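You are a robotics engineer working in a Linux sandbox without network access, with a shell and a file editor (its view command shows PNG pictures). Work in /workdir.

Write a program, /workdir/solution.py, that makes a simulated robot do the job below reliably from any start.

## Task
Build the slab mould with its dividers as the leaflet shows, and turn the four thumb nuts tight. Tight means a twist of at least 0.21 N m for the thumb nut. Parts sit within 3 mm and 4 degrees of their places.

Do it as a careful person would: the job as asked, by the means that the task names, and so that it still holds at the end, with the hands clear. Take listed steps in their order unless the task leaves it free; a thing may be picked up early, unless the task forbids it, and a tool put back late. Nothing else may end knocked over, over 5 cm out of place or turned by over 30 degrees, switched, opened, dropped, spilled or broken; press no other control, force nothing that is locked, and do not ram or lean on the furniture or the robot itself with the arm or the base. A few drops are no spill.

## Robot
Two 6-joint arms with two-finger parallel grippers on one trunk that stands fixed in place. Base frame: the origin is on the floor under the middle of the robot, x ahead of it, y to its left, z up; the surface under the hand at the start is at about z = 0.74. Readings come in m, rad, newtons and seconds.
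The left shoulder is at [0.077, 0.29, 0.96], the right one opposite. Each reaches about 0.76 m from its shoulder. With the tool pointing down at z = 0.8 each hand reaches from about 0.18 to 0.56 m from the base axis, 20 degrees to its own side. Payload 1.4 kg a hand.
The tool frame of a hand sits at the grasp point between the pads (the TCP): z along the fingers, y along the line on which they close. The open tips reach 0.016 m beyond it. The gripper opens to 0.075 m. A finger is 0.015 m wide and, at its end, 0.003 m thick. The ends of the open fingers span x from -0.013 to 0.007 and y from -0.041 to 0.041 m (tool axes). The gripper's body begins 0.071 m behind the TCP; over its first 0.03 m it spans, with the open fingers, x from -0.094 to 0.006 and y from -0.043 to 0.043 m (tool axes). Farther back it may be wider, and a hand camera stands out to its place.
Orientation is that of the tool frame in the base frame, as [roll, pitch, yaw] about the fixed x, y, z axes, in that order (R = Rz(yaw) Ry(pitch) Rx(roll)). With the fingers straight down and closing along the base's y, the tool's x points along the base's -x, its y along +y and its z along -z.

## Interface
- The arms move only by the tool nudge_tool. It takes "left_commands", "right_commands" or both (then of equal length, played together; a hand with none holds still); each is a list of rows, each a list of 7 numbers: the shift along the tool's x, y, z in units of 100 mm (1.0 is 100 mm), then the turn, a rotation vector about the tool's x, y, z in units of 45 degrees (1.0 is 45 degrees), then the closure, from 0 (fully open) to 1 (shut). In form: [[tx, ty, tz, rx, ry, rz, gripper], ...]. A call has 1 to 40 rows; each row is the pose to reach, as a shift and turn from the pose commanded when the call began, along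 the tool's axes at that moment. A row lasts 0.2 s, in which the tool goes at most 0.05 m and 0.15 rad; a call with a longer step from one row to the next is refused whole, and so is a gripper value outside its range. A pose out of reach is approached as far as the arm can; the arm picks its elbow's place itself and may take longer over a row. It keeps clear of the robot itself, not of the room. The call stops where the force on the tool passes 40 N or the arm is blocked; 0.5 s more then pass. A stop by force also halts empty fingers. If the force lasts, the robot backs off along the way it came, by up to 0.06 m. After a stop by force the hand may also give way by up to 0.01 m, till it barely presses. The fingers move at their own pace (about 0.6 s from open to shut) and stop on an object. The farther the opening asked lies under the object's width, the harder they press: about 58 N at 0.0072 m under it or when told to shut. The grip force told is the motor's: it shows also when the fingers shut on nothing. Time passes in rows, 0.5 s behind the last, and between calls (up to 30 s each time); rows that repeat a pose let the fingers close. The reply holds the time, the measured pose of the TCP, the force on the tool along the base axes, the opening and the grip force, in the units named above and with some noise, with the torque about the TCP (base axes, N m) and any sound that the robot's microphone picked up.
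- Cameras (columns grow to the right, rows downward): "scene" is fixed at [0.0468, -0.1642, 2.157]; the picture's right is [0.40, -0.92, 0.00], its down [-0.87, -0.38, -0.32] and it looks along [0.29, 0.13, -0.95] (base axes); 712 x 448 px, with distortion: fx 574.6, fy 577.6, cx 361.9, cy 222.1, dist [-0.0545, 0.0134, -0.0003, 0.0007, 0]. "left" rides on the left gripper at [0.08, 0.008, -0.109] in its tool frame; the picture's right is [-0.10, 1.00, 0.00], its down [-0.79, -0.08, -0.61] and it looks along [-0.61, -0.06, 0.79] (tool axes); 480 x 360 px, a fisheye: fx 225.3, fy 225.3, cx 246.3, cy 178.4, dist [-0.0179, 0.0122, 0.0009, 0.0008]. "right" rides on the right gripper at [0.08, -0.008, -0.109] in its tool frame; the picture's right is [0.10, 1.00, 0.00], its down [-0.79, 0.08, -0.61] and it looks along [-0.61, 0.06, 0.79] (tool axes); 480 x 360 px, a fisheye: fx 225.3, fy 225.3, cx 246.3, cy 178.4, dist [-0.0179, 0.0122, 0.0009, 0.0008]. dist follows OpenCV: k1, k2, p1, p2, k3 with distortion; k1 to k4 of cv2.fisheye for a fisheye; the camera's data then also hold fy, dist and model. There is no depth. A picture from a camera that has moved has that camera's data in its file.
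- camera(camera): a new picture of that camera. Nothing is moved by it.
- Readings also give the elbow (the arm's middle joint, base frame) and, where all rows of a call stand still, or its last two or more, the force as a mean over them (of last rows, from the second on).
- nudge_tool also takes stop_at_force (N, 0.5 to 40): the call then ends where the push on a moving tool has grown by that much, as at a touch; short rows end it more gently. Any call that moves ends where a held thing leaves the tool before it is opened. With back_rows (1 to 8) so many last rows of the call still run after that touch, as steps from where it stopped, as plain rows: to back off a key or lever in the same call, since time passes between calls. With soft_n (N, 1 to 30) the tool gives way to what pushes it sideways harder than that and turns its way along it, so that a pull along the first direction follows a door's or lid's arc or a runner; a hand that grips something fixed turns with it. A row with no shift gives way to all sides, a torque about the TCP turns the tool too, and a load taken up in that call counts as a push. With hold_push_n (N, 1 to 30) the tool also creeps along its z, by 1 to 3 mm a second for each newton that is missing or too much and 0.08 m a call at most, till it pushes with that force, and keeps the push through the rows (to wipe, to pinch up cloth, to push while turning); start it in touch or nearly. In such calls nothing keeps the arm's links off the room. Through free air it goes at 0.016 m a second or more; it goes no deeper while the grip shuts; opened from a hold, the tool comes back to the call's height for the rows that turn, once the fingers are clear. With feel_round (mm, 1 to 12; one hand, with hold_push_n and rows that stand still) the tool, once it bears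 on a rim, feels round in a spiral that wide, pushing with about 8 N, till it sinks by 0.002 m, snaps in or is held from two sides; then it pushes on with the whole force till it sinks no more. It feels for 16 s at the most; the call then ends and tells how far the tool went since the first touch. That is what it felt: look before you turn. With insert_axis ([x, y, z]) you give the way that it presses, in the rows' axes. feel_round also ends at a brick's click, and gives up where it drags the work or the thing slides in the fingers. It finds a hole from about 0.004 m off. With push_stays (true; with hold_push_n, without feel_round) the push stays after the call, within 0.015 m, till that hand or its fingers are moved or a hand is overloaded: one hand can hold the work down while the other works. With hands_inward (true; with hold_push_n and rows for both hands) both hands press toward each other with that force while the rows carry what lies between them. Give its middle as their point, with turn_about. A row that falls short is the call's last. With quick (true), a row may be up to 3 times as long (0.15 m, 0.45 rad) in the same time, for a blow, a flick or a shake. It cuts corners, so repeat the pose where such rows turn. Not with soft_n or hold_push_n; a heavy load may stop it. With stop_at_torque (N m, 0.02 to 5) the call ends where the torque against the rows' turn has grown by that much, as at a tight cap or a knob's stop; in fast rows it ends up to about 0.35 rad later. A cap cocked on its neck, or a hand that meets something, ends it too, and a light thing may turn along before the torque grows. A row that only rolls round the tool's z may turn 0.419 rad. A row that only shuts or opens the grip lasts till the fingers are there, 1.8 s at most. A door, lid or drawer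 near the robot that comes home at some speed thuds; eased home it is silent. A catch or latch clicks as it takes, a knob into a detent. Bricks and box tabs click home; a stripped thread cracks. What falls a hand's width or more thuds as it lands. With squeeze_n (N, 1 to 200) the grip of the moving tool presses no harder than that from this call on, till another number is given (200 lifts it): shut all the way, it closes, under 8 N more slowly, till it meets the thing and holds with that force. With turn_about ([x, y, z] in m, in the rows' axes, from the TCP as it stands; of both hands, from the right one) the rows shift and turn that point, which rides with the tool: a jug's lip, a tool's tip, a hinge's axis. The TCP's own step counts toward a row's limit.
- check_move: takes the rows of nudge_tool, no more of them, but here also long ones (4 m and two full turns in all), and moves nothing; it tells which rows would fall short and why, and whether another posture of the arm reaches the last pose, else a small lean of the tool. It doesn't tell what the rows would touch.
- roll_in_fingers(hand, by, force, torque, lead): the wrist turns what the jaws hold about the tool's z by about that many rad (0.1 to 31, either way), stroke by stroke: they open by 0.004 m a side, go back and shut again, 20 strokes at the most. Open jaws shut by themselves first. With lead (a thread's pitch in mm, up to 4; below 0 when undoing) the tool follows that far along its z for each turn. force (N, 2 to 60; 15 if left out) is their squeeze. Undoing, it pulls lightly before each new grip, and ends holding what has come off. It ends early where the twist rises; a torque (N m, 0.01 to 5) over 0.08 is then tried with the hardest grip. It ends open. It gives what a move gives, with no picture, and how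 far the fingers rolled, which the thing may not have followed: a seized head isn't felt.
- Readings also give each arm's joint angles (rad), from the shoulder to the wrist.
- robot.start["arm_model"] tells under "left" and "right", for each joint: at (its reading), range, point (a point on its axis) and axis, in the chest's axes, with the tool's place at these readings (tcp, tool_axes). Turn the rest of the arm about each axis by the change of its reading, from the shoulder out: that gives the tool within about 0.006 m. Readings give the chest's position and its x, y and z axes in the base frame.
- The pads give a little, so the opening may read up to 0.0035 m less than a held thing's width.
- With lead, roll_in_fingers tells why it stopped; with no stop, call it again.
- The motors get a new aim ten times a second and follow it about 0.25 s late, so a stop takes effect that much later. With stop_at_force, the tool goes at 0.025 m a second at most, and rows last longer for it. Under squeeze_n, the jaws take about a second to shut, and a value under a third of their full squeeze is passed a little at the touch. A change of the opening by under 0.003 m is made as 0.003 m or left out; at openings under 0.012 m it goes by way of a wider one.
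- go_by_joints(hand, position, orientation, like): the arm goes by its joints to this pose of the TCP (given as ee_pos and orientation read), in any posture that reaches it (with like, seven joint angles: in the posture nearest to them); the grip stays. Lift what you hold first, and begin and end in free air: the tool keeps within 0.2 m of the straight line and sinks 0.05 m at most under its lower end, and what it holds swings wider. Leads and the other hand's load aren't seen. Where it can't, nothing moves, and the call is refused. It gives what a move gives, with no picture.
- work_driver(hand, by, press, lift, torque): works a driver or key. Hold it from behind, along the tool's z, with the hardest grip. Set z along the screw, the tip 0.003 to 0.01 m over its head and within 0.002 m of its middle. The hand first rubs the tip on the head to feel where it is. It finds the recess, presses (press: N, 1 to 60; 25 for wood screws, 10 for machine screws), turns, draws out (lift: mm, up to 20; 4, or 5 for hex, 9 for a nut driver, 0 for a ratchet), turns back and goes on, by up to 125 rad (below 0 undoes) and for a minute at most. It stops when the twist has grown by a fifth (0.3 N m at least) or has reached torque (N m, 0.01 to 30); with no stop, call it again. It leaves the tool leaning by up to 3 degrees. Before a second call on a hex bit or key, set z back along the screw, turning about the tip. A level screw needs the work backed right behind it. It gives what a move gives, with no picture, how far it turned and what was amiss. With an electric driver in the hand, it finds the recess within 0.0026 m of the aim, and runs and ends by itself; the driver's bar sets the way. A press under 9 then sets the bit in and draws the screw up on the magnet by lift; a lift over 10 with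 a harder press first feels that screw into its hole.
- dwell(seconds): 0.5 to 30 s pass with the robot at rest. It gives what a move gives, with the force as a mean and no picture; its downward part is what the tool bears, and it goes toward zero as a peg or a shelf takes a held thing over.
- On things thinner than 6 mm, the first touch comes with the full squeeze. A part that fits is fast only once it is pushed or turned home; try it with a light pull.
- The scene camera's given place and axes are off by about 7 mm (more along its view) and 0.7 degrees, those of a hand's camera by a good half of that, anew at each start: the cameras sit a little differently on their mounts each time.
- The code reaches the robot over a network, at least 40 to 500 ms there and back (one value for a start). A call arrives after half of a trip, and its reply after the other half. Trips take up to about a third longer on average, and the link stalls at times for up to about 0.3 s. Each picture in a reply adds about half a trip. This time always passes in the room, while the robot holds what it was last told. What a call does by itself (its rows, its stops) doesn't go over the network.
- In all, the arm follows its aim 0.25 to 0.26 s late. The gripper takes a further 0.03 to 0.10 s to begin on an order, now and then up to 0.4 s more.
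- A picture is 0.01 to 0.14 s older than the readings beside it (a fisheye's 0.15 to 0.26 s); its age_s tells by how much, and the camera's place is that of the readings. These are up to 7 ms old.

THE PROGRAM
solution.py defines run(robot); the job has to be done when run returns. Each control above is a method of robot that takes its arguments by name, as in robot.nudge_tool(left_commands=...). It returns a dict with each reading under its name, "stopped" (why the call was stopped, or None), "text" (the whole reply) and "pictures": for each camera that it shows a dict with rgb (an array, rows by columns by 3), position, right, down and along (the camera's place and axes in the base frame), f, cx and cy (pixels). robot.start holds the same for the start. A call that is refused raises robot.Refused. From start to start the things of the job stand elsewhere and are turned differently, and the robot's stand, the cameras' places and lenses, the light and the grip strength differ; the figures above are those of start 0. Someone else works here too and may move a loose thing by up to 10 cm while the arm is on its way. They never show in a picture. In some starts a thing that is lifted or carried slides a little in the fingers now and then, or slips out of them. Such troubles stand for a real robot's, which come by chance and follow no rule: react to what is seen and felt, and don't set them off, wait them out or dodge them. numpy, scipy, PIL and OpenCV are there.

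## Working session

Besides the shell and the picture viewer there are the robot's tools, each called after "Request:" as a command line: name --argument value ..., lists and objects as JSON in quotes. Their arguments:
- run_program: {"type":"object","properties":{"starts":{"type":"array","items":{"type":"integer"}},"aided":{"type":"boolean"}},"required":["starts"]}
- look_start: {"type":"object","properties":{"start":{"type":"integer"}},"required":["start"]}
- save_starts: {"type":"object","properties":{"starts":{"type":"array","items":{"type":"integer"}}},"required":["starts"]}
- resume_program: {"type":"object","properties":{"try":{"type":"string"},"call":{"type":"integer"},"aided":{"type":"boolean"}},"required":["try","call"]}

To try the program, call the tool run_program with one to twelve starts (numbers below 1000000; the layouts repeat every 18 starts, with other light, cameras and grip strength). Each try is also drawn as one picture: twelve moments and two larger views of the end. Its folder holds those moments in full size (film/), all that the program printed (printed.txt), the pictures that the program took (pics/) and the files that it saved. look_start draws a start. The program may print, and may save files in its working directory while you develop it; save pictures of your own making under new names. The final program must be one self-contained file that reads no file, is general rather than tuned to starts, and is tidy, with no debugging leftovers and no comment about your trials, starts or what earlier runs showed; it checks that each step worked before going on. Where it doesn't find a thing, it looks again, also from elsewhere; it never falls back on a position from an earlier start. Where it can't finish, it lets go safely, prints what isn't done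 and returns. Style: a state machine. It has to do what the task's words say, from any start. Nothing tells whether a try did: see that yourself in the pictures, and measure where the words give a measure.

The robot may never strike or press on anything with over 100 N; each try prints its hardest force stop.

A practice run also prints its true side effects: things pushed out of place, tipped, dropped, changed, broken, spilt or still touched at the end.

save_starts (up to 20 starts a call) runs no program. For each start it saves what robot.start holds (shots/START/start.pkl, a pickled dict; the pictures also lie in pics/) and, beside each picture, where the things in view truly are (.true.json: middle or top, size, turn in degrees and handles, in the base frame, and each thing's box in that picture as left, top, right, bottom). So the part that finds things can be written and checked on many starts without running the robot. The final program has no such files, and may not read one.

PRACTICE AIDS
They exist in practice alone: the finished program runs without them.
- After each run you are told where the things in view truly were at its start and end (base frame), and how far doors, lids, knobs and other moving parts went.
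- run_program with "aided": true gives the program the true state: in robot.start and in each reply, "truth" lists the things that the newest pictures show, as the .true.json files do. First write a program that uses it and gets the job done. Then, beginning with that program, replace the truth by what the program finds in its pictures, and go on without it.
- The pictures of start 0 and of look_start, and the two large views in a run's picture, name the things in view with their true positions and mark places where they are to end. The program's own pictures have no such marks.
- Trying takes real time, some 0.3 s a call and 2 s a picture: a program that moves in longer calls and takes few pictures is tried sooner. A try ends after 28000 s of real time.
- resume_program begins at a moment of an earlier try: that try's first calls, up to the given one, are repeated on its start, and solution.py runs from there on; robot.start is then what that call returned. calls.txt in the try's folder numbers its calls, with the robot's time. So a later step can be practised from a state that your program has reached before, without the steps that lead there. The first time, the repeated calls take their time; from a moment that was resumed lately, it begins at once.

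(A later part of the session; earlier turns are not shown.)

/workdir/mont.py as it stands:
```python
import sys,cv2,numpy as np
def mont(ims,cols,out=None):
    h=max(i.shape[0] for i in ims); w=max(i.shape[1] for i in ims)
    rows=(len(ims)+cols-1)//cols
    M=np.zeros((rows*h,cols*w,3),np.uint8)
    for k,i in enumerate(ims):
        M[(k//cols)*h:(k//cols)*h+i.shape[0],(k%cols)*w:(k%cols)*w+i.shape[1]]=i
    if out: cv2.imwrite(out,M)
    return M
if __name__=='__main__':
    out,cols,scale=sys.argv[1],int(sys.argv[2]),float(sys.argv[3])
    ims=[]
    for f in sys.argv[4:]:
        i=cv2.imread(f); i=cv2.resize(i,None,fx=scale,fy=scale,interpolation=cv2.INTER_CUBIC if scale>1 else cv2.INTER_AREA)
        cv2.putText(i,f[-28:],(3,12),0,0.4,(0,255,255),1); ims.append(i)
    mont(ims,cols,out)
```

```bash
cd /workdir; sed -n 255,300p runs/025_start130/log.txt | cut -c1-220; echo ......; sed -n 590,680p runs/025_start130/log.txt | cut -c1-200
```

```text
[138] == carry t 222.2
[138] == fit t 222.2
[139] viewpoint left 1.41 [-0.32  0.21  1.8   0.02 -0.93  1.46]
[142] fit 1.7 rack:0.79/107 rack:0.00/1 end w:0.94/199
[142]     miss [-1.2  0.9 11.2] [ 1.4  1.7 11.5] [ -3.   2.   0. -10.   6.  -8.]
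[143]     miss [-0.4 -0.  -0.2] [0.5 0.2 0.3] [ -4.   4.  -3.  -8.   9. -10.]
[145] fit 2.5 rack:0.72/107 end w:0.94/197
[145]     miss [-0.4  0.4  8.2] [0.5 0.6 8.4] [ -4.   4.  -3.  -8.   9. -10.]
[146]     miss [ 0.3 -0.5 -0. ] [0.3 0.8 0.2] [-5.  4. -3. -8. 14. -7.]
[147] threaded -0.9 [ 0.5 -0.  -0.9  0.4  0.1  0. ] [1.6 1.  0.4] [-0.4, 0.7, -1.5]
[149] lowered 0.2 [-0.1  1.3  0.2  0.4  0.1 -0. ] [ 1.3 -0.6 -1.5] [-0.4, -0.8, 0.1]
[152] == check t 245.1
[154] fit 2.2 rack:0.64/73
[154] checked end wall True [ 0.4 -0.1  0.2 -0.1 -0.  -0.1]
[154] == choose t 245.1
[154] == plan t 245.1
[154] == pick t 245.1
[154] grasp side wall [ 0.403 -0.378  0.746] right cost 1.5 along -1 tilt 10 lean 0 to [ 0.355 -0.03   0.756] True
[156] fit 1.2 rack:0.56/97
[158] fit 0.8 rack:0.58/93
[159]     miss [ 0.6 -0.9  0.1] [0.7 0.9 0.1] [ 1.  2.  3. -7. -2.  6.]
[160] gripped [7.3]
[162] fit 2.5 rack:0.66/102 side :1.00/46
[162] == carry t 256.6
[162] == fit t 256.6
[163] nudge_tool t: 262.8 | left_ee_pos: [0.4868, 0.0445, 1.0117] | left_orientation: [1.876, 0.471, 0.41] | left_wrist_force: [0.8, -0.1, -0.1] | left_ft_torque: [-0.01, 0.02, 0.01] | left_gripper_width: 0.0 | left_grip
[163] TROUBLE fit the arms are in each other's way 
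[163] == recover t 262.8
[165] == choose t 269.7
[165] == carry t 269.7
[165] == fit t 269.7
[166] viewpoint left 1.86 [-0.29 -0.7   2.53  0.45 -0.54 -1.4 ]
[169] fit 1.8 side :0.97/175 rack:0.75/100 short:0.76/86 short:0.77/52 thumb:0.33/7
[169]     miss [-1.8 -0.9 30.9] [ 2.1  1.2 32.1] [ -1.  10. -10.   4.  -3.   4.]
[170]     miss [ 0.4  1.5 -0.3] [0.9 1.5 0.6] [-0.  3.  1. -3. -9.  8.]
[173] fit 2.3 side :0.98/164 rack:0.72/99
[173]     miss [-0.4 -0.1 -2.4] [0.7 1.8 9.2] [ -0.  -2.  -4.   6. -10.   7.]
[174]     miss [1.2 1.4 2.4] [1.8 1.5 3. ] [-1.  4. -4.  9. -8. 10.]
[175]     miss [ 0.9 -0.3  0.3] [1.  0.3 0.3] [  1.   0.   3.   3. -10.  12.]
[177]     miss [-0.9 -5.6 -0.1] [1.2 5.8 0.5] [-1.  2.  1.  3. -6. 12.]
[178]     miss [-0.3 -2.2 -0.8] [0.7 2.4 1.5] [-0.  3. -5.  4.  1. 11.]
[179]     miss [-0.6 -1.9 -0.2] [0.8 2.1 0.7] [  1.   5. -10.   2.   4.   9.]
[180] pushed [ 1.3  0.6  0.8  0.1  0.5 -0.1] [ 1.   3.6 -0.4] [0.0, -2.0, -0.4]
[183] fit 2.3 side :0.96/144 rack:0.72/98 short:0.74/76 short:0.77/44 end w:0.67/8
[183] slotted [ 1.1  0.3 -1.   0.2  0.7 -0.2] [1.  4.2 0.9] [1.3, 0.6, 0.5]
[185] lowered 0.1 [ 0.5 -0.3  0.1 -0.1  0.4  0. ] [-0.4  0.3 -1.8] [-0.4, -1.8, 1.5]
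......
[442]     miss [ 0.8 -0.3  0.4] [0.8 0.3 0.5] [-4. -8. 15. -2. -6. -2.]
[443] gripped [16.7]
[445] fit 1.7 rack:0.67/58 clamp:0.54/13 clamp:0.73/90
[445] == carry t 637.1
[445] == fit t 637.1
[446] viewpoint left 2.17 [-0.67  0.13  1.69  0.6   0.34 -0.38]
[449] fit 2.7 long :0.75/198 short:0.74/117 short:0.74/106 short:0.79/112 clamp:0.70/96 clamp:0.87/244 thumb:0.25/3
[449]     miss [ 0.1 -0.  12.7] [ 0.1  0.  12.9] [-2.  1.  2. -1.  2. -4.]
[450]     miss [0.1 0.3 0.8] [0.4 0.4 0.9] [-2.  1.  4. -3.  2. -1.]
[452] fit 2.4 long :0.74/202 short:0.75/131 short:0.66/117 short:0.72/107 short:0.76/112 clamp:0.68/96 clamp:0.85/206 thumb:0.25/3
[452]     miss [ 0.1 -0.1  8.9] [0.3 0.2 8.9] [-2.  1.  4. -3.  2. -1.]
[453]     miss [ 0.9 -0.3 -0.4] [1.2 0.4 0.7] [ -1.  -5.  16. -12.   3.   3.]
[454]     miss [-1.  -0.6 -3.3] [1.2 0.6 3.5] [-1. -9. 10. -9.  1.  5.]
[456] threaded 3.4 [-0.7 -1.5  3.4 -0.1 -0.   0.1] [ 1.4 -0.9 -1.6] [-1.7, -0.8, -0.1]
[458] lowered 0.8 [-0.4 -1.2  0.8 -0.3 -0.2  0.2] [ 1.6 -0.8 -2.7] [-0.6, -0.3, 1.1]
[461] == check t 660.3
[463] fit 3.0 base:0.61/93 long :0.72/200 short:0.79/132 short:0.74/118 short:0.80/104 thumb:0.25/3
[463] checked clamp bar True [-0.2 -0.8  0.2 -0.1 -0.1  0.2]
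[463] == choose t 660.3
[463] == plan t 660.3
[463] == fetch t 660.3
[465] fit 1.9 thumb:0.54/28
[467] fit 1.0 thumb:0.36/28
[467]   poor [('thumb nut', 0.98)]
[467] fit 1.0 
[467] fit 0.3 thumb:0.32/28
[467]   poor [('thumb nut', 0.98)]
[467] fit 0.4 
[467] TROUBLE fetch the thumb nut is not where it was 
[467] == recover t 671.0
[471] == choose t 682.1
[471] == find t 682.1
[471] viewpoint left 2.39 [-0.62  0.88  0.83  0.79  0.35 -0.96]
[473] fit 1.0 side :0.50/7 long :0.67/8 short:0.17/3 short:0.48/25 short:0.65/34 end w:0.67/8
[474] viewpoint right 2.72 [ 0.32  0.84  1.07  0.47  0.35 -0.  ]
[476] fit 2.9 clamp:0.77/126
[478]   candidate thumb nut [ 0.675 -0.061] 0 0.9
[478]   candidate thumb nut [ 0.485 -0.065] 0 0.68
[478]   candidate thumb nut [ 0.415 -0.229] 0 0.67
[478]   locate thumb nut [ 0.677 -0.061  0.74 ] [-0.  0.  1.] 0.98 103
[478]   locate thumb nut [ 0.677 -0.061  0.74 ] [ 0. -0.  1.] 0.98 103
[478]   locate thumb nut [ 0.506 -0.139  0.813] [-0. -0.  1.] 0.02 1
[478]   locate thumb nut [ 0.358 -0.142  0.813] [-0. -0.  1.] 0.07 2
[478]   locate thumb nut [0.502 0.085 0.813] [-0. -0.  1.] 0.01 1
[478]   locate thumb nut [0.354 0.082 0.813] [-0. -0.  1.] 0.0 0
[478]   locate thumb nut [ 0.676 -0.061  0.74 ] [-0. -0.  1.] 0.98 103
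[478]   locate thumb nut [ 0.677 -0.061  0.762] [ 0.  0. -1.] 1.0 90
[478]   locate thumb nut [ 0.765 -0.206  0.783] [ 0.1 -0.7 -0.7] 0.53 43
[478]   locate thumb nut [ 0.777 -0.211  0.769] [0.1 0.7 0.7] 0.37 39
[478]   locate thumb nut [ 0.784 -0.217  0.765] [-0.3 -0.7  0.7] 0.31 34
[478]   locate thumb nut [ 0.781 -0.206  0.778] [-0.3  0.7 -0.7] 0.41 34
[478]   locate thumb nut [ 0.77  -0.203  0.798] [-0.2  0.7 -0.6] 0.49 41
[478]   locate thumb nut [ 0.782 -0.213  0.785] [-0.2 -0.7  0.6] 0.41 46
[478]   locate thumb nut [ 0.782 -0.204  0.785] [ 0.3 -0.7  0.6] 0.41 45
[478]   locate thumb nut [ 0.776 -0.212  0.797] [ 0.3  0.7 -0.6] 0.27 28
[478] == choose t 698.0
[478] == plan t 698.0
[478] == fetch t 698.0
[480] fit 2.2 thumb:0.46/28
[482] fit 2.1 thumb:0.39/28
[482]   poor [('thumb nut', 0.99)]
[482] fit 2.0 
[482] fit 0.6 thumb:0.36/28
[482]   poor [('thumb nut', 0.99)]
[482] fit 0.6 
[482] TROUBLE fetch the thumb nut is not where it was 
[482] == recover t 706.4
[486] == choose t 714.8
[486] == find t 714.8
[486] viewpoint left 2.58 [-0.56  1.09  0.59  0.61  0.44  0.43]
[488] fit 2.9 base:0.69/13 clamp:0.73/184
[489] viewpoint right 2.46 [ 0.49  0.7   1.33  0.11 -0.38 -0.82]
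[491] fit 2.0 base:0.00/70 end w:0.66/32 end w:0.42/5 clamp:0.73/184
[491]   poor [('base', 1.0)]
[491] fit 2.0 end w:0.66/32 end w:0.42/5 clamp:0.73/184
[493]   candidate thumb nut [ 0.677 -0.061] 0 0.86
[493]   candidate thumb nut [ 0.415 -0.229] 0 0.68
[493]   candidate thumb nut [ 0.487 -0.067] 0 0.65
[493]   locate thumb nut [ 0.677 -0.061  0.74 ] [-0.  0.  1.] 0.97 108
[493]   locate thumb nut [ 0.677 -0.061  0.74 ] [ 0. -0.  1.] 0.97 108
[493]   locate thumb nut [ 0.506 -0.139  0.813] [-0.  0.  1.] 0.02 1
[493]   locate thumb nut [ 0.358 -0.142  0.813] [-0. -0.  1.] 0.07 2
[493]   locate thumb nut [0.502 0.085 0.813] [-0. -0.  1.] 0.0 0
[493]   locate thumb nut [0.354 0.082 0.813] [-0. -0.  1.] 0.0 0
[493]   locate thumb nut [ 0.678 -0.061  0.739] [0. 0. 1.] 0.98 108
[493]   locate thumb nut [ 0.678 -0.061  0.761] [-0.  0. -1.] 0.97 88
[493]   locate thumb nut [ 0.769 -0.186  0.791] [-0.7  0.2  0.6] 0.28 38
[493]   locate thumb nut [ 0.756 -0.178  0.804] [-0.7 -0.2 -0.7] 0.18 21
[493]   locate thumb nut [ 0.772 -0.189  0.79 ] [0.2 0.7 0.6] 0.25 31
[493]   locate thumb nut [ 0.766 -0.191  0.8  ] [ 0.2 -0.7 -0.6] 0.16 17
[493]   locate thumb nut [ 0.768 -0.184  0.792] [-0.2 -0.8  0.6] 0.28 35
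```

```bash
cd /workdir; sed -n 195,240p runs/025_start136/log.txt | cut -c1-220; ls runs/025_start136
```

```text
[80] fit 2.3 rack:0.71/92 short:0.79/99 end w:0.94/212 thumb:0.75/11
[80]     miss [0.  0.1 6.6] [0.1 0.3 6.9] [ -1. -10.   6.  -4.  -5.  -6.]
[81]     miss [ 0.3 -0.   2.3] [0.4 0.5 2.6] [-1. -6.  9. -9. -7. -1.]
[82]     miss [-0.6  0.7 -1.5] [0.6 1.4 1.7] [-4. -2. -4.  2. -3.  3.]
[84] threaded 1.7 [ 0.8  0.7  1.7 -0.2 -0.  -0.2] [-0.4 -0.3 -0.1] [0.1, 0.1, -1.1]
[86] lowered -0.1 [-0.  -1.  -0.1 -0.3  0.1 -0.1] [-0.1 -1.5 -0.6] [0.9, -0.2, 3.1]
[89] == check t 151.3
[91] fit 2.6 side :0.68/73 rack:0.69/80 short:0.71/62 short:0.52/62 thumb:0.42/6
[91] checked end wall True [ 0.3 -0.2  1.1 -0.1 -0.5 -0.2]
[91] == choose t 151.3
[91] == plan t 151.3
[91] == pick t 151.3
[91] grasp end wall [0.707 0.217 0.74 ] left cost 4.2 along -12 tilt 45 lean 0 to [ 0.405 -0.149  0.756] True
[93] fit 0.6 end w:0.00/118
[93]   poor [('end wall', 0.0)]
[93] fit 0.6 
[93] fit 0.6 end w:0.00/118
[93]   poor [('end wall', 0.0)]
[93] fit 0.4 
[93] TROUBLE pick the end wall is not where it was 
[93] == recover t 156.3
[97] == choose t 168.7
[97] == find t 168.7
[97] viewpoint left 2.02 [ 0.06  0.83  1.1   0.42 -0.23  0.77]
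[100] viewpoint right 1.85 [ 0.64  0.86  0.9   0.37 -0.16 -0.74]
[102] fit 2.1 base:0.73/15 short:0.75/10 short:0.75/12 short:0.58/11
[104]   candidate end wall [0.789 0.24 ] 176 0.54
[104]   candidate end wall [0.765 0.242] 176 0.48
[104]   candidate end wall [0.813 0.236] 172 0.46
[104]   locate end wall [0.796 0.236 0.74 ] [ 0. -0.  1.] 0.69 485
[104]   locate end wall [0.796 0.236 0.74 ] [-0.  0.  1.] 0.74 578
[104]   locate end wall [0.778 0.238 0.74 ] [0. 0. 1.] 0.53 371
[104]   locate end wall [0.778 0.238 0.74 ] [-0.  0.  1.] 0.52 352
[104]   locate end wall [0.796 0.235 0.74 ] [ 0. -0.  1.] 0.69 486
[104]   locate end wall [0.796 0.235 0.74 ] [-0.  0.  1.] 0.73 571
[104]   locate end wall [ 0.405 -0.149  0.756] [ 0. -0.  1.] 0.0 2
[104]   locate end wall [0.712 0.223 0.748] [-0.  -0.3  1. ] 0.17 132
[104]   locate end wall [0.711 0.234 0.787] [-0.  -0.1 -1. ] 0.31 161
[104]   locate end wall [0.795 0.238 0.741] [-0.  0.  1.] 0.73 576
[104]   locate end wall [0.794 0.23  0.786] [ 0.  -0.3 -1. ] 0.56 263
[104]   locate end wall [0.796 0.236 0.741] [ 0. -0.  1.] 0.69 486
[104]   locate end wall [0.796 0.236 0.786] [ 0.  0. -1.] 0.73 550
[104]   locate end wall [0.709 0.233 0.79 ] [ 0.  0. -1.] 0.15 130
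[104]   locate end wall [0.711 0.23  0.745] [0.  0.2 1. ] 0.2 138
[104]   locate end wall [0.796 0.234 0.786] [ 0.  0. -1.] 0.74 552
[104]   locate end wall [0.796 0.242 0.742] [-0.  -0.2  1. ] 0.56 286
calls.txt
film
film.png
fits
log.txt
pics
printed.txt
replies.pkl
solution.py
state
```

```bash
cd /workdir; cat ft.py; ls runs/025_start130/fits | head -80 | tr '\n' ' '; sed -n 680,720p runs/025_start130/log.txt | cut -c1-160
```

```text
# usage: ft.py RUN call... : montage of the fits overlays
import sys,glob,cv2,numpy as np
from mont import mont
run=sys.argv[1]; ims=[]
for c in sys.argv[2:]:
    f=sorted(glob.glob(f'/workdir/runs/{run}/fits/{int(c):04d}_*.jpg'))[0]; ims.append(cv2.imread(f))
w=max(i.shape[1] for i in ims)
if w<800: im=mont(ims,2)
else: im=np.vstack([np.pad(i,((0,0),(0,w-i.shape[1]),(0,0))) for i in ims])
cv2.imwrite('/workdir/v/a.png',im)
0013_0.jpg 0013_1.jpg 0015_0.jpg 0017_0.jpg 0021_0.jpg 0023_0.jpg 0029_0.jpg 0031_0.jpg 0031_1.jpg 0033_0.jpg 0037_0.jpg 0037_1.jpg 0039_0.jpg 0046_0.jpg 0048_0.jpg 0050_0.jpg 0054_0.jpg 0056_0.jpg 0063_0.jpg 0065_0.jpg 0067_0.jpg 0072_0.jpg 0072_1.jpg 0074_0.jpg 0084_0.jpg 0086_0.jpg 0086_1.jpg 0088_0.jpg 0088_1.jpg 0092_0.jpg 0092_1.jpg 0096_0.jpg 0100_0.jpg 0109_0.jpg 0109_1.jpg 0111_0.jpg 0113_0.jpg 0117_0.jpg 0121_0.jpg 0121_1.jpg 0127_0.jpg 0130_0.jpg 0130_1.jpg 0132_0.jpg 0138_0.jpg 0138_1.jpg 0142_0.jpg 0145_0.jpg 0154_0.jpg 0156_0.jpg 0158_0.jpg 0162_0.jpg 0169_0.jpg 0173_0.jpg 0183_0.jpg 0190_0.jpg 0192_0.jpg 0194_0.jpg 0198_0.jpg 0202_0.jpg 0205_0.jpg 0214_0.jpg 0221_0.jpg 0223_0.jpg 0223_1.jpg 0225_0.jpg 0225_1.jpg 0229_0.jpg 0234_0.jpg 0238_0.jpg 0248_0.jpg 0255_0.jpg 0257_0.jpg 0259_0.jpg 0263_0.jpg 0267_0.jpg 0267_1.jpg 0271_0.jpg 0271_1.jpg 0281_0.jpg [493]   locate thumb nut [ 0.768 -0.184  0.792]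 [-0.2 -0.8  0.6] 0.28 35
[493]   locate thumb nut [ 0.764 -0.177  0.801] [-0.2  0.8 -0.6] 0.17 20
[493]   locate thumb nut [ 0.773 -0.166  0.79 ] [-0.1  0.7  0.7] 0.29 30
[493]   locate thumb nut [ 0.765 -0.167  0.8  ] [-0.1 -0.7 -0.7] 0.42 36
[493] == choose t 732.4
[493] == plan t 732.4
[493] == fetch t 732.4
[495] fit 2.2 clamp:0.76/112 thumb:0.52/29
[497] fit 0.4 thumb:0.43/28
[498]     miss [2.1 0.2 3.9] [2.5 0.3 4. ] [-1. -4. 27. -7. -4.  5.]
[499]     miss [1.9 1.6 3.3] [2.2 1.7 3.4] [-3.  0. 17. 17. -4. -2.]
[502] == choose t 748.7
[502] == find t 748.7
[502] viewpoint left 1.81 [-0.41  0.95  0.61  0.88 -0.03  0.64]
[504] fit 1.9 base:0.50/90 long :0.42/6 long :0.64/58 short:0.33/5 short:0.33/6 end w:0.71/51 clamp:0.69/141
[505] viewpoint right 2.51 [-0.19  1.25  0.8   0.55  1.14  1.92]
[507] fit 2.7 base:0.79/137 rack:0.38/21 long :0.58/9 long :0.70/90 short:0.69/16 short:0.67/9 short:0.67/8 thumb:0.58/10
[507]   poor [('rack', 1.0)]
[507] fit 2.5 base:0.77/137 long :0.58/9 long :0.71/90 short:0.69/16 short:0.67/9 short:0.67/8 thumb:0.50/10
[509]   candidate thumb nut [ 0.608 -0.082] 0 0.82
[509]   candidate thumb nut [ 0.386 -0.108] 0 0.55
[509]   candidate thumb nut [ 0.422 -0.23 ] 0 0.4
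[509]   locate thumb nut [ 0.607 -0.082  0.74 ] [ 0. -0.  1.] 0.97 107
[509]   locate thumb nut [ 0.607 -0.082  0.74 ] [-0.  0.  1.] 0.97 107
[509]   locate thumb nut [ 0.506 -0.139  0.813] [-0. -0.  1.] 0.04 2
[509]   locate thumb nut [ 0.358 -0.142  0.813] [-0. -0.  1.] 0.07 2
[509]   locate thumb nut [0.502 0.085 0.813] [-0. -0.  1.] 0.03 2
[509]   locate thumb nut [0.354 0.082 0.813] [-0. -0.  1.] 0.0 0
[509]   locate thumb nut [ 0.607 -0.083  0.74 ] [ 0. -0.  1.] 0.97 107
[509]   locate thumb nut [ 0.607 -0.083  0.762] [-0.  0. -1.] 0.93 81
[509]   locate thumb nut [ 0.612 -0.083  0.759] [-0.   0.5 -0.9] 0.79 60
[509]   locate thumb nut [ 0.603 -0.082  0.741] [-0.  -0.3  0.9] 0.9 96
[509]   locate thumb nut [ 0.606 -0.083  0.762] [-0.1  0.1 -1. ] 0.93 77
[509]   locate thumb nut [ 0.608 -0.082  0.74 ] [-0.1 -0.   1. ] 0.97 108
[509]   locate thumb nut [ 0.605 -0.082  0.762] [-0.  -0.2 -1. ] 0.93 81
[509]   locate thumb nut [ 0.608 -0.083  0.74 ] [-0.   0.1  1. ] 0.97 108
[509]   locate thumb nut [ 0.607 -0.082  0.74 ] [0. 0. 1.] 0.97 113
[509]   locate thumb nut [ 0.608 -0.083  0.761] [ 0.1 -0.  -1. ] 0.92 81
[509] == choose t 766.5
[509] == plan t 766.5
[509] == fetch t 766.5
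```

```bash
cd /workdir; cat src/i_job.py
```

```text
# ---------------------------------------------------------------- the job as a state machine

MOST_TROUBLES = 12
MOST_PICKS = 10
ROOM_TO_SWING = 0.09


class Job(Handler):
    """Each state is a method that does one step, checks it and names the next state."""

    def __init__(self, robot):
        super().__init__(robot)
        self.state, self.troubles, self.picks = "survey", 0, 0
        self.grasp = self.spot = self.seat = self.goal = self.part = None
        self.to_arrange, self.twists = [], {}

    def work(self):
        while self.state:
            checkpoint(self)  #dbg
            try:
                self.state = getattr(self, self.state)()
            except (Trouble, self.robot.Refused, ValueError, np.linalg.LinAlgError) as trouble:
                note("TROUBLE", self.state, trouble, "" if isinstance(trouble, Trouble) else __import__("traceback").format_exc())  #dbg
                print(f"{self.state}: {trouble}")
                self.troubles += 1
                self.restlessness = 0.5 * (self.troubles - 1)
                if self.state in ("give_up", "withdraw"):
                    self.state = "report"
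                else:
                    self.state = "recover" if self.troubles <= MOST_TROUBLES else "give_up"

    def advanced(self):
        self.troubles = self.picks = self.restlessness = 0

    def due(self):
        """The kind of part that the leaflet asks for next."""
        return None if self.to_arrange else next((shape for shape in SEATS if self.empty_seats(shape)), None)

    def strays(self):
        """Parts that have fallen over or lie on top of something."""
        return [thing for thing in self.things if thing.shape in SEATS and thing.parent is None and not self.stands(thing)]

    def slack_nuts(self):
        return [nut for nut in self.things if nut.shape is NUT and nut.parent is self.base and nut not in self.twists]

    # ------------------------------------------------------------ the states

    def survey(self):
        self.take_stock(self.survey_views())
        self.to_arrange = [thing for thing in self.things if thing is self.base or thing.shape in RACK_LOADS]
        self.advanced()
        return "choose"

    def choose(self):
        if self.missing:
            return "find"
        if self.holder():
            return "carry"
        if self.strays():
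            return "plan"
        if self.to_arrange:
            return "arrange"
        if self.slack_nuts():
            return "screw"
        return "plan" if self.due() else "withdraw"

    def find(self):
        """Looks for a thing that is not where it was."""
        thing = self.missing[0]
        gone = thing if thing.parent in self.arms + [None] else self.what_has_gone(thing)
        if thing.parent in self.arms:
            self.search_in_hand(thing.parent)
        elif gone:
            self.search(gone)
            self.adopt(gone)
        self.missing = [node for node in self.missing if (gone or thing) not in node.chain()]
        return "choose"

    def what_has_gone(self, part):
        """Looks again at a part on the base or in a rack; returns it or its carrier if that has gone, else None."""
        arm = min((arm for arm in self.arms if not arm.held), key=lambda arm: norm(arm.root[:3, 3] - part.world()[:3, 3]))
        self.face(arm, np.vstack([apply(node.world(), node.shape.filling(1)) for node in part.chain()]), nearest=0.2)
        self.doubt(part, 1)
        views = [self.photograph(arm)]
        seen = self.observe(views)
        if not set(seen) & set(self.family(part.parent)):
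            return part.parent
        if part in seen or part.shape is STUD or self.presence(part, views) > 0.6:
            return None
        part.attach(None)
        self.twists.pop(part, None)
        return part

    def adopt(self, part):
        """Notes a part that has been found in a seat, or in a rack, as being there."""
        for carrier, place in self.berths(part.shape) if part.shape in SEATS else ():
            play = (0.004, 0.004, 0.008 if part.shape is NUT else SEATED) if carrier is self.base else (0.025, 0.005, 0.003)
            for pose in carrier.world() @ place @ turns(part.shape):
                if np.all(np.abs(self.misfit(part, pose) @ pose[:3, :3]) < play):
                    part.attach(carrier)
                    self.belief.loosen(part, IN_SEAT, keep=0)

    def arrange(self):
        """Draws the base and then the racks within reach, putting nuts aside that lie in the way."""
        thing = self.to_arrange[0]
        if self.goal is None:
            self.goal = self.base_goal() if thing is self.base else self.rack_goal(thing)
        if self.goal is not None:
            note("goal", thing.shape.name, thing.T[:2, 3].round(3), round(yaw_of(thing.T) / DEG), self.goal[:2, 3].round(3), round(yaw_of(self.goal) / DEG))  #dbg
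            nuts, way = self.nuts_in_way(thing, self.goal)
            if nuts:
                self.grasp = self.grasp_for_parking(nuts[0], way)
                if self.grasp is None:
                    self.left_lying.append(nuts[0])
                    self.goal = None
                    return "choose"
                self.spot = self.grasp.place
                return "pick"
            grasps = self.choose_handles(thing, self.goal)
            if grasps:
                self.drag(thing, grasps, self.goal)
                self.advanced()
        self.goal = None
        self.to_arrange.pop(0)
        return "choose"

    def plan(self):
        """Chooses the next part: a fallen one first, and no other while one lies on the base."""
        strays = self.strays()
        groups = [[part] for part in strays]
        if all(gaps(apply(part.T, part.shape.core), [self.base]).min() > 0.01 for part in strays):
            parts = [part for part in self.loose(self.due()) if part not in strays]
            groups += [[part] for part in parts] if self.due() in (END_WALL, BAR) else [parts]
        for parts in filter(None, groups):
            state = self.plan_for(parts)
            if state != "pick":
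                state = self.plan_clearing(parts[0]) or state
            if state:
                return state
        part = groups[0][0]
        self.missing.append(part)
        self.to_arrange += part.chain()[1:]
        raise Trouble(f"no hand can take the {part.shape.name}")

    def plan_for(self, parts):
        """Chooses how to get one of the parts: straight to its seat, or else by a detour; None if there is no way."""
        part, shape = parts[0], parts[0].shape
        direct = min(self.pair_off(parts), key=cost_of) if shape is self.due() else None
        detour = self.goal = None
        if cost_of(direct) > (7 if shape in (END_WALL, BAR) else 12):
            if shape is BAR and self.stands(part):
                self.goal = self.choose_hook(part)
            if not self.goal and shape in STEADY and tilt_of(part.world()) < 20 * DEG:
                detour = self.grasp_for_regrasp(part) if shape is self.due() else self.grasp_for_parking(part, [self.base])
        self.grasp = detour or direct or self.grasp_for_hand_over(part)
        self.part, self.spot = part, detour.place if detour else None
        if not self.goal and not self.grasp:
            self.goal = self.choose_hook(part)
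        return "fetch" if self.goal else self.grasp and "pick"

    def plan_clearing(self, part):
        """Chooses how to get a nut away that lies close to a part which is hard to take; None if there is none."""
        for nut in self.loose(NUT):
            if nut is not part and gaps(nut.T[:3, 3], [part], 0.2) < ROOM_TO_SWING:
                grasp = self.grasp_for_parking(nut, [part], ROOM_TO_SWING)
                hook = None if grasp else self.choose_hook(nut)
                if grasp or hook:
                    self.part, self.grasp, self.spot, self.goal = nut, grasp, grasp and grasp.place, hook
                    return "pick" if grasp else "fetch"
        return None

    def fetch(self):
        self.hook(self.part, *self.goal)
        self.goal = None
        return self.count_pick("choose")

    def count_pick(self, following):
        self.picks += 1
        return following if self.picks <= MOST_PICKS else "give_up"

    def pick(self):
        g = self.grasp  #dbg
        note("grasp", g.thing.shape.name, g.thing.world()[:3, 3].round(3), g.arm.hand, "cost", round(g.cost, 1), "along", round(g.hold[0, 3] / MM), "tilt", round(180 - tilt_of(g.hold) / DEG), "lean", round(norm(twist(inv(g.hold) @ g.reach)[3:]) / DEG), "to", g.place[:3, 3].round(3), self.spot is None)  #dbg
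        self.pick_up(self.grasp)
        return self.count_pick("carry")

    def carry(self):
        """Decides where the held part goes: to the spot planned for it, to a seat, or to the other hand."""
        arm = self.holder()
        part, shape = arm.held, arm.held.shape
        if self.spot is not None and self.choose_place(arm, self.spot[None], 0.03) is not None:
            return "put_down"
        is_due = shape is self.due()
        places = self.seat_poses(shape) if is_due else self.spots(part, 0.03)
        place = self.choose_place(arm, places, HOVER[shape], self.grasp and self.grasp.place)
        if place is not None and is_due:
            self.seat, self.spot = inv(self.base.world()) @ place, None
            return "fit"
        if place is None and shape in STEADY:
            place = self.choose_place(arm, self.spots(part, 0.03), 0.03)
        self.spot = place
        if place is not None:
            return "put_down"
        self.grasp = self.choose_hand_over(arm, places[:40])
        return "pass_on" if self.grasp else "shed"

    def put_down(self):
        self.set_down(self.holder(), self.spot)
        self.spot = None
        return "choose"

    def pass_on(self):
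        g = self.grasp  #dbg
        note("hand-over", g.arm.hand, "cost", round(g.cost, 1), (twist(g.place) / sigma(1, 1)).round(), "along", round(g.hold[0, 3] / MM), "tilt", round(180 - tilt_of(g.hold) / DEG))  #dbg
        self.hand_over(self.grasp)
        return self.count_pick("carry")

    def fit(self):
        arm = self.holder()
        self.part = arm.held
        if any(self.insert(arm, self.seat, end) for end in (1, -1, 1)):
            return "check"
        if self.part.shape in STEADY:
            self.spot = self.choose_place(arm, self.spots(self.part, 0.03), 0.03)
        elif self.troubles % 2:
            self.grasp = self.choose_hand_over(arm, self.seat_poses(self.part.shape))
            if self.grasp:
                return "pass_on"
        raise Trouble(f"the {self.part.shape.name} does not go in")

    def check(self):
        """Looks whether the part sits in its seat."""
        part, is_nut = self.part, self.part.shape is NUT
        part.T = raised(self.seat, (THREAD_START - NUT_SEAT) * MM * is_nut)
        self.belief.loosen(part, IN_SEAT, keep=0)
        seen = self.look(*self.arms)
        note("checked", part.shape.name, part in seen, (twist(inv(self.seat) @ part.T) / sigma(1, 1)).round(1))  #dbg
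        if not is_nut and (part not in seen or self.misfit(part, self.base.world() @ self.seat)[:, 2].max() > SEATED):
            part.attach(None)
            self.missing.insert(0, part)
            raise Trouble(f"the {part.shape.name} is not seen in its seat")
        self.advanced()
        return "choose"

    def screw(self):
        nut = self.slack_nuts()[0]
        self.twists[nut] = self.screw_down(nut)
        nut.T = upright(nut.T, NUT_SEAT * MM)
        self.belief.loosen(nut, IN_SEAT)
        self.advanced()
        return "choose"

    def recover(self):
        """Gets the hands into free air."""
        for arm in self.arms:
            if arm.has_lost():
                part, arm.held, self.spot = arm.held, None, None
                part.parent, part.T = None, upright(part.world(), TABLE)
                self.missing.insert(0, part)
        self.relax(self.arms)
        for arm in sorted(self.arms, key=lambda arm: -arm.T[2, 3]):
            with contextlib.suppress(Trouble):
                self.back_off(arm)
        self.goal = None
        return "choose" if self.patch else "survey"

    def shed(self):
        self.lay_down(self.holder())
        return "choose"

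    def give_up(self):
        self.recover()
        if self.holder():
            self.shed()
        return "withdraw"

    def withdraw(self):
        for arm in self.arms:
            self.travel(arm, self.home(arm))
        return "report"

    def report(self):
        if not self.patch:
            print("Not done: the kit was not found, and nothing is built.")
            return None
        undone = [f"{len(self.empty_seats(shape))} x {shape.name} not fitted" for shape in SEATS if self.empty_seats(shape)]
        if len(self.twists) < len(STUDS):
            undone.append(f"{len(STUDS) - len(self.twists)} x thumb nut not tight")
        print("Not done: " + ", ".join(undone) if undone else "The mould is built and its four thumb nuts are tight.")
        return None


def run(robot):
    Job(robot).work()
```

```bash
cd /workdir; python3 ft.py 025_start130 465 467 482 497; cat src/h_hand.py
```

```text
# ---------------------------------------------------------------- handling parts

# Where each hand looks from at first: place, yaw, pitch and opening.
SURVEY = [(0.36, 0.10, 0.99, -10, 20, WIDEST), (0.48, 0.27, 0.97, 0, 30, 0.04), (0.32, 0.33, 0.99, 0, 0, 0.0)]
IN_HAND = sigma((2, 0.2, 2), (0.3, 1.5, 0.3))
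CREEP = sigma((1, 0.03, 1), (0.05, 0.7, 0.05))
SET_DOWN = sigma((3, 3, 0.3), (0.2, 0.2, 2))
SEATED = 0.0028
DIP = 0.007
AMPLE_TORQUE = 0.45


def between_pads(T):
    """The tool pose that a grasp asks for, in the tool's frame, once the pads have squared the part up."""
    for _ in range(3):
        T = frame(turn=np.cross(T[:3, 1], Y)) @ T
    return slide(Y, -T[1, 3]) @ T


def upright(T, level):
    return planar(T[0, 3], T[1, 3], level, yaw_of(T))


class Handler(Planner):
    """Takes things, watches them in the hand and sets them in their places."""

    # ------------------------------------------------------------ looking for things

    def survey_views(self):
        views = []
        for arm in self.arms:
            for x, y, z, yaw, pitch, opening in SURVEY:
                pose = planar(x, y * arm.side, z, yaw * arm.side * DEG) @ spin(Y, -pitch * DEG) @ DOWN
                pose = pose @ untwist(self.random.uniform(-1, 1, 6) * sigma(20, 10) * min(self.restlessness, 1))
                arm.opening = 0 if arm.held else opening
                self.travel(arm, within_limits(arm.posture(pose)))
                views.append(self.kept(self.photograph(arm, gauge=arm.opening > 0)))
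        return views + [self.kept(self.photograph())]

    def face(self, arm, points, **options):
        """Takes an empty hand to where its camera sees the points."""
        arm.opening = 0
        self.travel(arm, self.viewpoint(arm, points, **options))

    def search(self, thing):
        """Finds a thing that has moved or fallen: round its last place first, then all over the table."""
        last, family = thing.world(), self.family(thing)
        locate = self.locate_part if thing.shape in SEATS else self.locate
        points = apply(upright(last, TABLE), np.stack(grid([-0.1, 0, 0.1], [-0.1, 0, 0.1], [0.03]), 1))
        views = []
        for arm in self.arms:
            if not arm.held:
                self.face(arm, points, nearest=0.22)
                views.append(self.photograph(arm))
                self.observe(views[-1:], skip=family)
                self.kept(views[-1])
                self.travel(arm, self.home(arm))
        if not locate(thing, views + [self.kept(self.photograph())], around(thing, 0.27), 0.66):
            views += self.survey_views()
            self.observe(views, within=3, skip=family)
            if not locate(thing, views, WORK_AREA, max(0.6 - 0.05 * self.restlessness, 0.45)):
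                raise Trouble(f"the {thing.shape.name} is not in sight")

    def search_in_hand(self, arm):
        """Finds how a part has slid between the pads."""
        part, other = arm.held, self.other(arm)
        self.face(other, apply(part.world(), part.shape.filling(1)), facing=arm.T[:3, 1])
        views = [self.photograph(each) for each in self.arms]
        x, z, turn = grid(np.linspace(-0.02, 0.02, 11), np.linspace(-0.02, 0.02, 11), np.linspace(-60, 60, 31) * DEG)
        poses = slide(X, x) @ slide(Z, z) @ spin(Y, turn) @ part.T
        known = [thing for thing in self.things if thing is not part]
        merit = sum(Clues(view, part.shape, known).merit(arm.T @ poses) for view in views)
        if not self.try_places(part, views, [(T, as_seen_from(T, 2 * IN_HAND)) for T in poses[np.argsort(-merit)[:4]]]):
            raise Trouble(f"the {part.shape.name} is not seen in the hand")

    def doubt(self, thing, times):
        """Allows for the thing to have shifted a little."""
        whole = thing.chain()[-1]
        if whole in self.arms:
            self.belief.loosen(thing, times * as_seen_from(thing.T, CREEP))
        else:
            self.belief.loosen(whole, times * self.lying_doubt(whole))
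        if whole.shape in RACK_LOADS:
            self.belief.loosen(thing, IN_RACK)

    def behold(self, things, arms, times=1):
        """Looks at things, and searches wider for those that are not quite where they were."""
        views = [self.photograph(arm) for arm in arms]
        for reaches in (NEAR_SEARCH, WIDE_SEARCH):
            for thing in things:
                self.doubt(thing, times)
            seen = self.observe(views, reaches=reaches)
            if set(seen) & set(self.family(self.base)):
                seen += [thing for thing in things if self.base in thing.chain()]
            seen += [arm.held for arm in self.arms if arm.held and arm.held.shape is NUT]
            for wall in things:
                if wall in seen and wall.shape is END_WALL and wall.is_loose():
                    self.check_facing(wall, views)
            things, times = [thing for thing in things if thing not in seen], 6
            if not things:
                return
        self.missing += things
        raise Trouble(f"the {things[0].shape.name} is not where it was")

    def check_facing(self, wall, views):
        """Makes sure in close views which side of an end wall has the grooves."""
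        fits = []
        for yaw in (0, np.pi):
            with supposing(wall, wall.T @ spin(Z, yaw)):
                fits.append(self.belief.fit([(view, wall) for view in views], self.things, reaches=(4, 3, 2.5)))
        this_way, other_way = (fit.details[wall] / max(fit.all_details[wall], 1) for fit in fits)
        if other_way > max(this_way + 0.05, 0.7) and fits[1].details[wall] > fits[0].details[wall]:
            wall.T = wall.T @ spin(Z, np.pi)
            raise Trouble("the end wall faces the other way")

    # ------------------------------------------------------------ taking and letting go

    def come_down(self, arm, thing, pose, opening, lift=LIFT, way=Z):
        """Brings the hand to a pose in the thing's frame, looking at the thing as it comes."""
        def short_by(distance):
            return thing.world() @ slide(way, distance) @ pose

        arm.opening = opening
        self.travel(arm, arm.posture(short_by(lift)))
        for distance in (0.62 * lift, 0):
            self.behold([thing], [arm])
            if self.straight(arm, short_by(distance), stride=0.01, stop_at_force=GUARD_FORCE):
                raise Trouble("the hand has met something")
        if not self.settle(arm, short_by(0), 1.5 * MM, 2):
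            raise Trouble("the hand has met something")

    def shut_on(self, grasps, squeeze=200):
        self.grip([grasp.arm for grasp in grasps], 0, squeeze)
        note("gripped", [round(grasp.arm.width / MM, 1) for grasp in grasps])  #dbg
        for grasp in grasps:
            if not -min(3.6 * MM, grasp.span / 2) < grasp.arm.width - grasp.span < 3 * MM:
                self.missing.append(grasp.thing)
                raise Trouble(f"the {grasp.thing.shape.name} is not between the fingers")

    def take_hold(self, grasp):
        """Shuts the hand on a part; a thin one that lies flat is felt for and held gently."""
        arm, thing = grasp.arm, grasp.thing
        by_edges = grasp.span > 0.04
        if by_edges:
            self.straight(arm, thing.world() @ slide(grasp.way, -0.002) @ grasp.reach, stride=0.002, stop_at_force=6)
        self.shut_on([grasp], 30 if by_edges else 200)
        thing.T = between_pads(inv(arm.T) @ thing.world() @ grasp.reach) @ inv(grasp.hold)
        thing.parent, arm.held, arm.span = arm, thing, arm.width
        self.belief.loosen(thing, as_seen_from(thing.T, IN_HAND), keep=0)

    def pick_up(self, grasp):
        arm, thing = grasp.arm, grasp.thing
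        self.make_way(arm, *(thing.world() @ slide(grasp.way, [0, LIFT]) @ grasp.reach))
        self.come_down(arm, thing, grasp.reach, grasp.opening, LIFT, grasp.way)
        self.take_hold(grasp)
        self.rise(arm, 0.07)
        self.behold([thing], [arm])

    def hand_over(self, grasp):
        taker, giver, part = grasp.arm, self.other(grasp.arm), grasp.thing
        self.travel(taker, self.home(taker))
        self.travel(giver, giver.posture(grasp.place @ inv(part.T)))
        self.come_down(taker, part, grasp.reach, grasp.opening, HAND_OVER_LIFT)
        self.take_hold(grasp)
        giver.held = None
        self.grip([giver], giver.span + 0.02)
        self.rise(giver, 0.06, -giver.T[:3, 2])
        self.travel(giver, self.home(giver))
        self.behold([part], [taker], 2)

    def bring(self, arm, pose, tolerance=0.7 * MM, tries=3):
        """Brings the held part to a pose; returns whether its way was free."""
        return self.settle(arm, pose @ inv(arm.held.T), tolerance, tries)

    def lower(self, arm, pose, force=14, stride=0.005, turn=0.04):
        """Takes the held part toward a pose till it meets resistance; returns how far above that it has stayed."""
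        self.straight(arm, pose @ inv(arm.held.T), stride=stride, turn=turn, stop_at_force=force)
        return self.misfit(arm.held, pose)[:, 2].mean()

    def misfit(self, part, pose):
        """How far the part's corners lie from where they would at the pose."""
        corners = NUT_HEAD[None] if part.shape is NUT else part.shape.filling(1)
        return apply(part.world(), corners) - apply(pose, corners)

    def let_go(self, arm, parent, lift=LIFT):
        part = arm.held
        self.relax([arm])
        part.attach(parent)
        arm.held = None
        self.grip([arm], arm.span + 0.014)
        self.rise(arm, lift)

    def set_down(self, arm, place):
        """Stands the held part on the table or on the plate."""
        part = arm.held
        self.make_way(arm, place @ inv(part.T))
        self.travel(arm, arm.posture(raised(place, 0.03) @ inv(part.T)))
        self.behold([part], [arm])
        self.bring(arm, raised(place, 0.008), 1.5 * MM, 2)
        self.lower(arm, raised(place, -0.002), force=8)
        self.let_go(arm, None)
        part.T = upright(part.T, place[2, 3])
        self.belief.loosen(part, SET_DOWN, keep=0)
        self.behold([part], [arm])

    def lay_down(self, arm):
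        """Puts the held part on a free spot, just as it is tilted."""
        def lowest():
            return apply(part.world(), part.shape.filling(1))[:, 2].min()

        part = arm.held
        place = self.choose_place(arm, self.spots(part, 0.04) @ inv(upright(part.world(), lowest())) @ part.world(), 0.03)
        if place is not None:
            self.travel(arm, arm.posture(raised(place, 0.03) @ inv(part.T)))
        self.lower(arm, raised(part.world(), TABLE - lowest()), force=8)
        self.let_go(arm, None)
        self.missing.insert(0, part)

    def back_off(self, arm):
        """Takes a hand up and, if it holds no part, home."""
        if not arm.held and arm.opening < arm.width - 2 * MM:
            self.grip([arm], min(arm.width + 0.013, WIDEST))
        if arm.T[2, 3] < TABLE + 0.15:
            self.rise(arm, TABLE + 0.15 - arm.T[2, 3])
        if not arm.held:
            self.travel(arm, self.home(arm), False)

    # ------------------------------------------------------------ bringing things within reach

    def drag(self, thing, grasps, goal):
        """Slides a thing over the table by its handles."""
        first, arms = grasps[0], [grasp.arm for grasp in grasps]
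        self.make_way(first.arm, first.thing.world() @ first.reach, first.place @ first.hold)
        for grasp in grasps:
            self.come_down(grasp.arm, grasp.thing, grasp.reach, grasp.opening)
        self.shut_on(grasps)
        holds = {arm: inv(thing.T) @ arm.T for arm in arms}
        for _ in range(2):
            self.follow({arm: self.line(arm, goal @ holds[arm]) for arm in arms}, stride=0.008, turn=0.03)
            note("dragged", [(arm.lag() / MM).round(1) for arm in arms], [self.reply[arm.hand + "_wrist_force"] for arm in arms])  #dbg
        self.relax(arms)
        thing.T = upright(between(*(arm.T @ inv(holds[arm]) for arm in (arms[0], arms[-1])), 0.5), TABLE)
        if thing.shape in RACK_LOADS:
            self.belief.loosen(first.thing, 3 * IN_RACK)
        self.grip(arms, first.opening)
        self.follow({arm: self.line(arm, raised(arm.T, LIFT)) for arm in arms}, stride=0.02)
        self.behold([first.thing], arms, 4)

    def hook(self, part, arm, sweep, outcome):
        self.make_way(arm, *(part.T @ sweep), raised(part.T @ sweep[-1], 0.04))
        self.come_down(arm, part, sweep[0], 0, 0.03, part.T[2, :3])
        self.straight(arm, *(part.T @ sweep[1:]), stride=0.008, turn=0.04)
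        self.rise(arm, 0.04)
        part.T = outcome
        self.missing.append(part)

    # ------------------------------------------------------------ building

    def insert(self, arm, seat, end):
        """Lowers the held part into its seat, with the other hand's camera looking on; returns whether it went in."""
        part, other = arm.held, self.other(arm)
        shape, entry = part.shape, ENTRY[part.shape]

        def over(height, shift=0.0, dip=0.0):
            return self.base.world() @ seat @ frame((shift * end, 0, height), (0, end * dip / shape.high[0], 0))

        tools, cameras = np.array([over(HOVER[shape]), over(entry), over(0)]) @ inv(part.T), [arm]
        if shape is NUT:
            self.make_way(arm, *tools)
        self.travel(arm, arm.posture(tools[0]))
        if shape is not NUT:
            self.face(other, apply(over(entry + 0.008), shape.filling(1)), busy=arm.posture(tools), facing=over(0)[:3, 1])
            cameras.append(other)
        self.behold([part, self.base], cameras)
        self.bring(arm, over(entry + 0.01), tries=2)
        self.behold([part], cameras)
        if shape in (END_WALL, BAR, NUT):
            entered = self.thread(arm, over, entry)
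        else:
            entered = self.slot(arm, over, entry, cameras)
        if entered and shape is not NUT:
            entered = self.press_home(arm, over(0), cameras)
        if entered:
            self.let_go(arm, self.base, 0.012 if shape is NUT else LIFT)
        else:
            self.relax([arm])
            self.rise(arm, over(HOVER[shape])[2, 3] - part.world()[2, 3])
        return entered

    def thread(self, arm, over, entry):
        """Starts a part with holes on its studs."""
        self.bring(arm, over(entry + 0.002), 1 * MM)
        short = self.lower(arm, over(entry - 0.009), force=9, stride=0.002)
        note("threaded", round(short / MM, 1), (twist(inv(over(entry - 0.009)) @ arm.held.world()) / sigma(1, 1)).round(1), (arm.lag() / MM).round(1), self.reply[arm.hand + "_wrist_force"])  #dbg
        return short < 0.005

    def slot(self, arm, over, entry, cameras):
        """Starts a wall or divider: one end dips in and is pushed against its stop, which lets the other end follow."""
        self.bring(arm, over(entry + DIP + 0.002, -0.002, DIP))
        if self.lower(arm, over(entry - 0.001, -0.002, DIP), force=9, stride=0.003) > 0.005:
            return False
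        self.bring(arm, over(entry - 0.001, 0.003, DIP))
        note("pushed", (twist(inv(over(entry - 0.001, 0, DIP)) @ arm.held.world()) / sigma(1, 1)).round(1), (arm.lag() / MM).round(1), self.reply[arm.hand + "_wrist_force"])  #dbg
        self.lower(arm, over(entry - 0.01, 0.0015), force=9, stride=0.002, turn=0.015)
        self.behold([arm.held], cameras, 3)
        note("slotted", (twist(inv(over(entry - 0.01)) @ arm.held.world()) / sigma(1, 1)).round(1), (arm.lag() / MM).round(1), self.reply[arm.hand + "_wrist_force"])  #dbg
        return self.misfit(arm.held, over(0))[:, 2].max() < entry - 0.003

    def press_home(self, arm, pose, cameras):
        """Lowers a part that has been started all the way; where it sticks, the hand eases off and looks."""
        for _ in range(3):
            self.relax([arm])
            short = self.lower(arm, raised(pose, -0.002)) - 0.002
            note("lowered", round(short / MM, 1), (twist(inv(pose) @ arm.held.world()) / sigma(1, 1)).round(1), (arm.lag() / MM).round(1), self.reply[arm.hand + "_wrist_force"])  #dbg
            if short > 0.0015:
                self.behold([arm.held], cameras, 3)
            if self.misfit(arm.held, pose)[:, 2].max() < SEATED:
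                return True
        return False

    # ------------------------------------------------------------ the thumb nuts

    def twist_felt(self, arm):
        return self.reply[arm.hand + "_ft_torque"][2]

    def reach_for_nut(self, nut):
        """Brings an open hand round a nut on its stud; returns the arm and the postures of a stroke."""
        arm, stroke = self.choose_strokes(nut)
        arm.opening = NUT_OPENING
        if norm(arm.T[:2, 3] - nut.world()[:2, 3]) < 0.02:
            self.rise(arm, 0.02)
        self.make_way(arm, *(self.base.world() @ stroke[::6]))
        self.come_down(arm, nut, inv(nut.T) @ stroke[0], NUT_OPENING, 0.025)
        return arm, self.base.world() @ stroke

    def roll(self, arm, poses, **options):
        return self.follow({arm: arm.posture(poses)}, stride=0.02, turn=0.36, quick=True, **options)

    def grip_nut(self, arm, nut, squeeze):
        self.grip([arm], 0, squeeze)
        if abs(arm.width - thickness(NUT)) > 4 * MM:
            self.missing.append(nut)
            raise Trouble("the thumb nut is not between the fingers")

    def screw_down(self, nut):
        """Runs the nut down with a light grip, then tightens it with a firm one; returns the twist that it took."""
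        arm, stroke = self.reach_for_nut(nut)
        turned = 0
        while turned < 9 * 2 * np.pi:
            self.grip_nut(arm, nut, 14)
            cut = self.roll(arm, raised(stroke, -1.5 * MM), stop_at_torque=0.12)
            reached = np.argmin(norm(arm.posture(stroke) - arm.q))
            turned += reached * 5 * DEG
            felt = self.twist_felt(arm)
            note("stroke", round(turned / 2 / np.pi, 2), cut and "cut", felt, ((arm.aimed() - arm.q) * 1e3).round())  #dbg
            self.grip([arm], NUT_OPENING)
            self.roll(arm, stroke[reached::-1])
            if cut or felt > 0.15:
                felt = self.tighten(arm, nut, stroke)
                if felt >= AMPLE_TORQUE:
                    self.rise(arm, 0.03)
                    return felt
        raise Trouble("the thumb nut does not get tight")

    def tighten(self, arm, nut, stroke):
        """Turns on in small steps until the twist is ample; returns the twist felt."""
        first = max(len(stroke) // 2 - 6, 0)
        self.roll(arm, stroke[:first + 1])
        self.grip_nut(arm, nut, 200)
        angle = felt = 0
        while felt < AMPLE_TORQUE and angle < min(60, 5 * len(stroke[first + 1:])) * DEG:
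            angle += (4 if felt < 0.2 else 2) * DEG
            self.follow({arm: arm.posture(between(stroke[first], stroke[first + 1], angle / (5 * DEG)))[None]}, stride=0.01, rest=3)
            felt = self.twist_felt(arm)
            note("  tighten", round(angle / DEG, 1), felt, ((arm.aimed() - arm.q) * 1e3).round(), round(yaw_of(arm.T) / DEG, 1), self.reply[arm.hand + "_wrist_force"])  #dbg
        self.relax([arm])
        self.grip([arm], NUT_OPENING)
        if felt < AMPLE_TORQUE:
            self.roll(arm, stroke[first::-1])
        return felt
```

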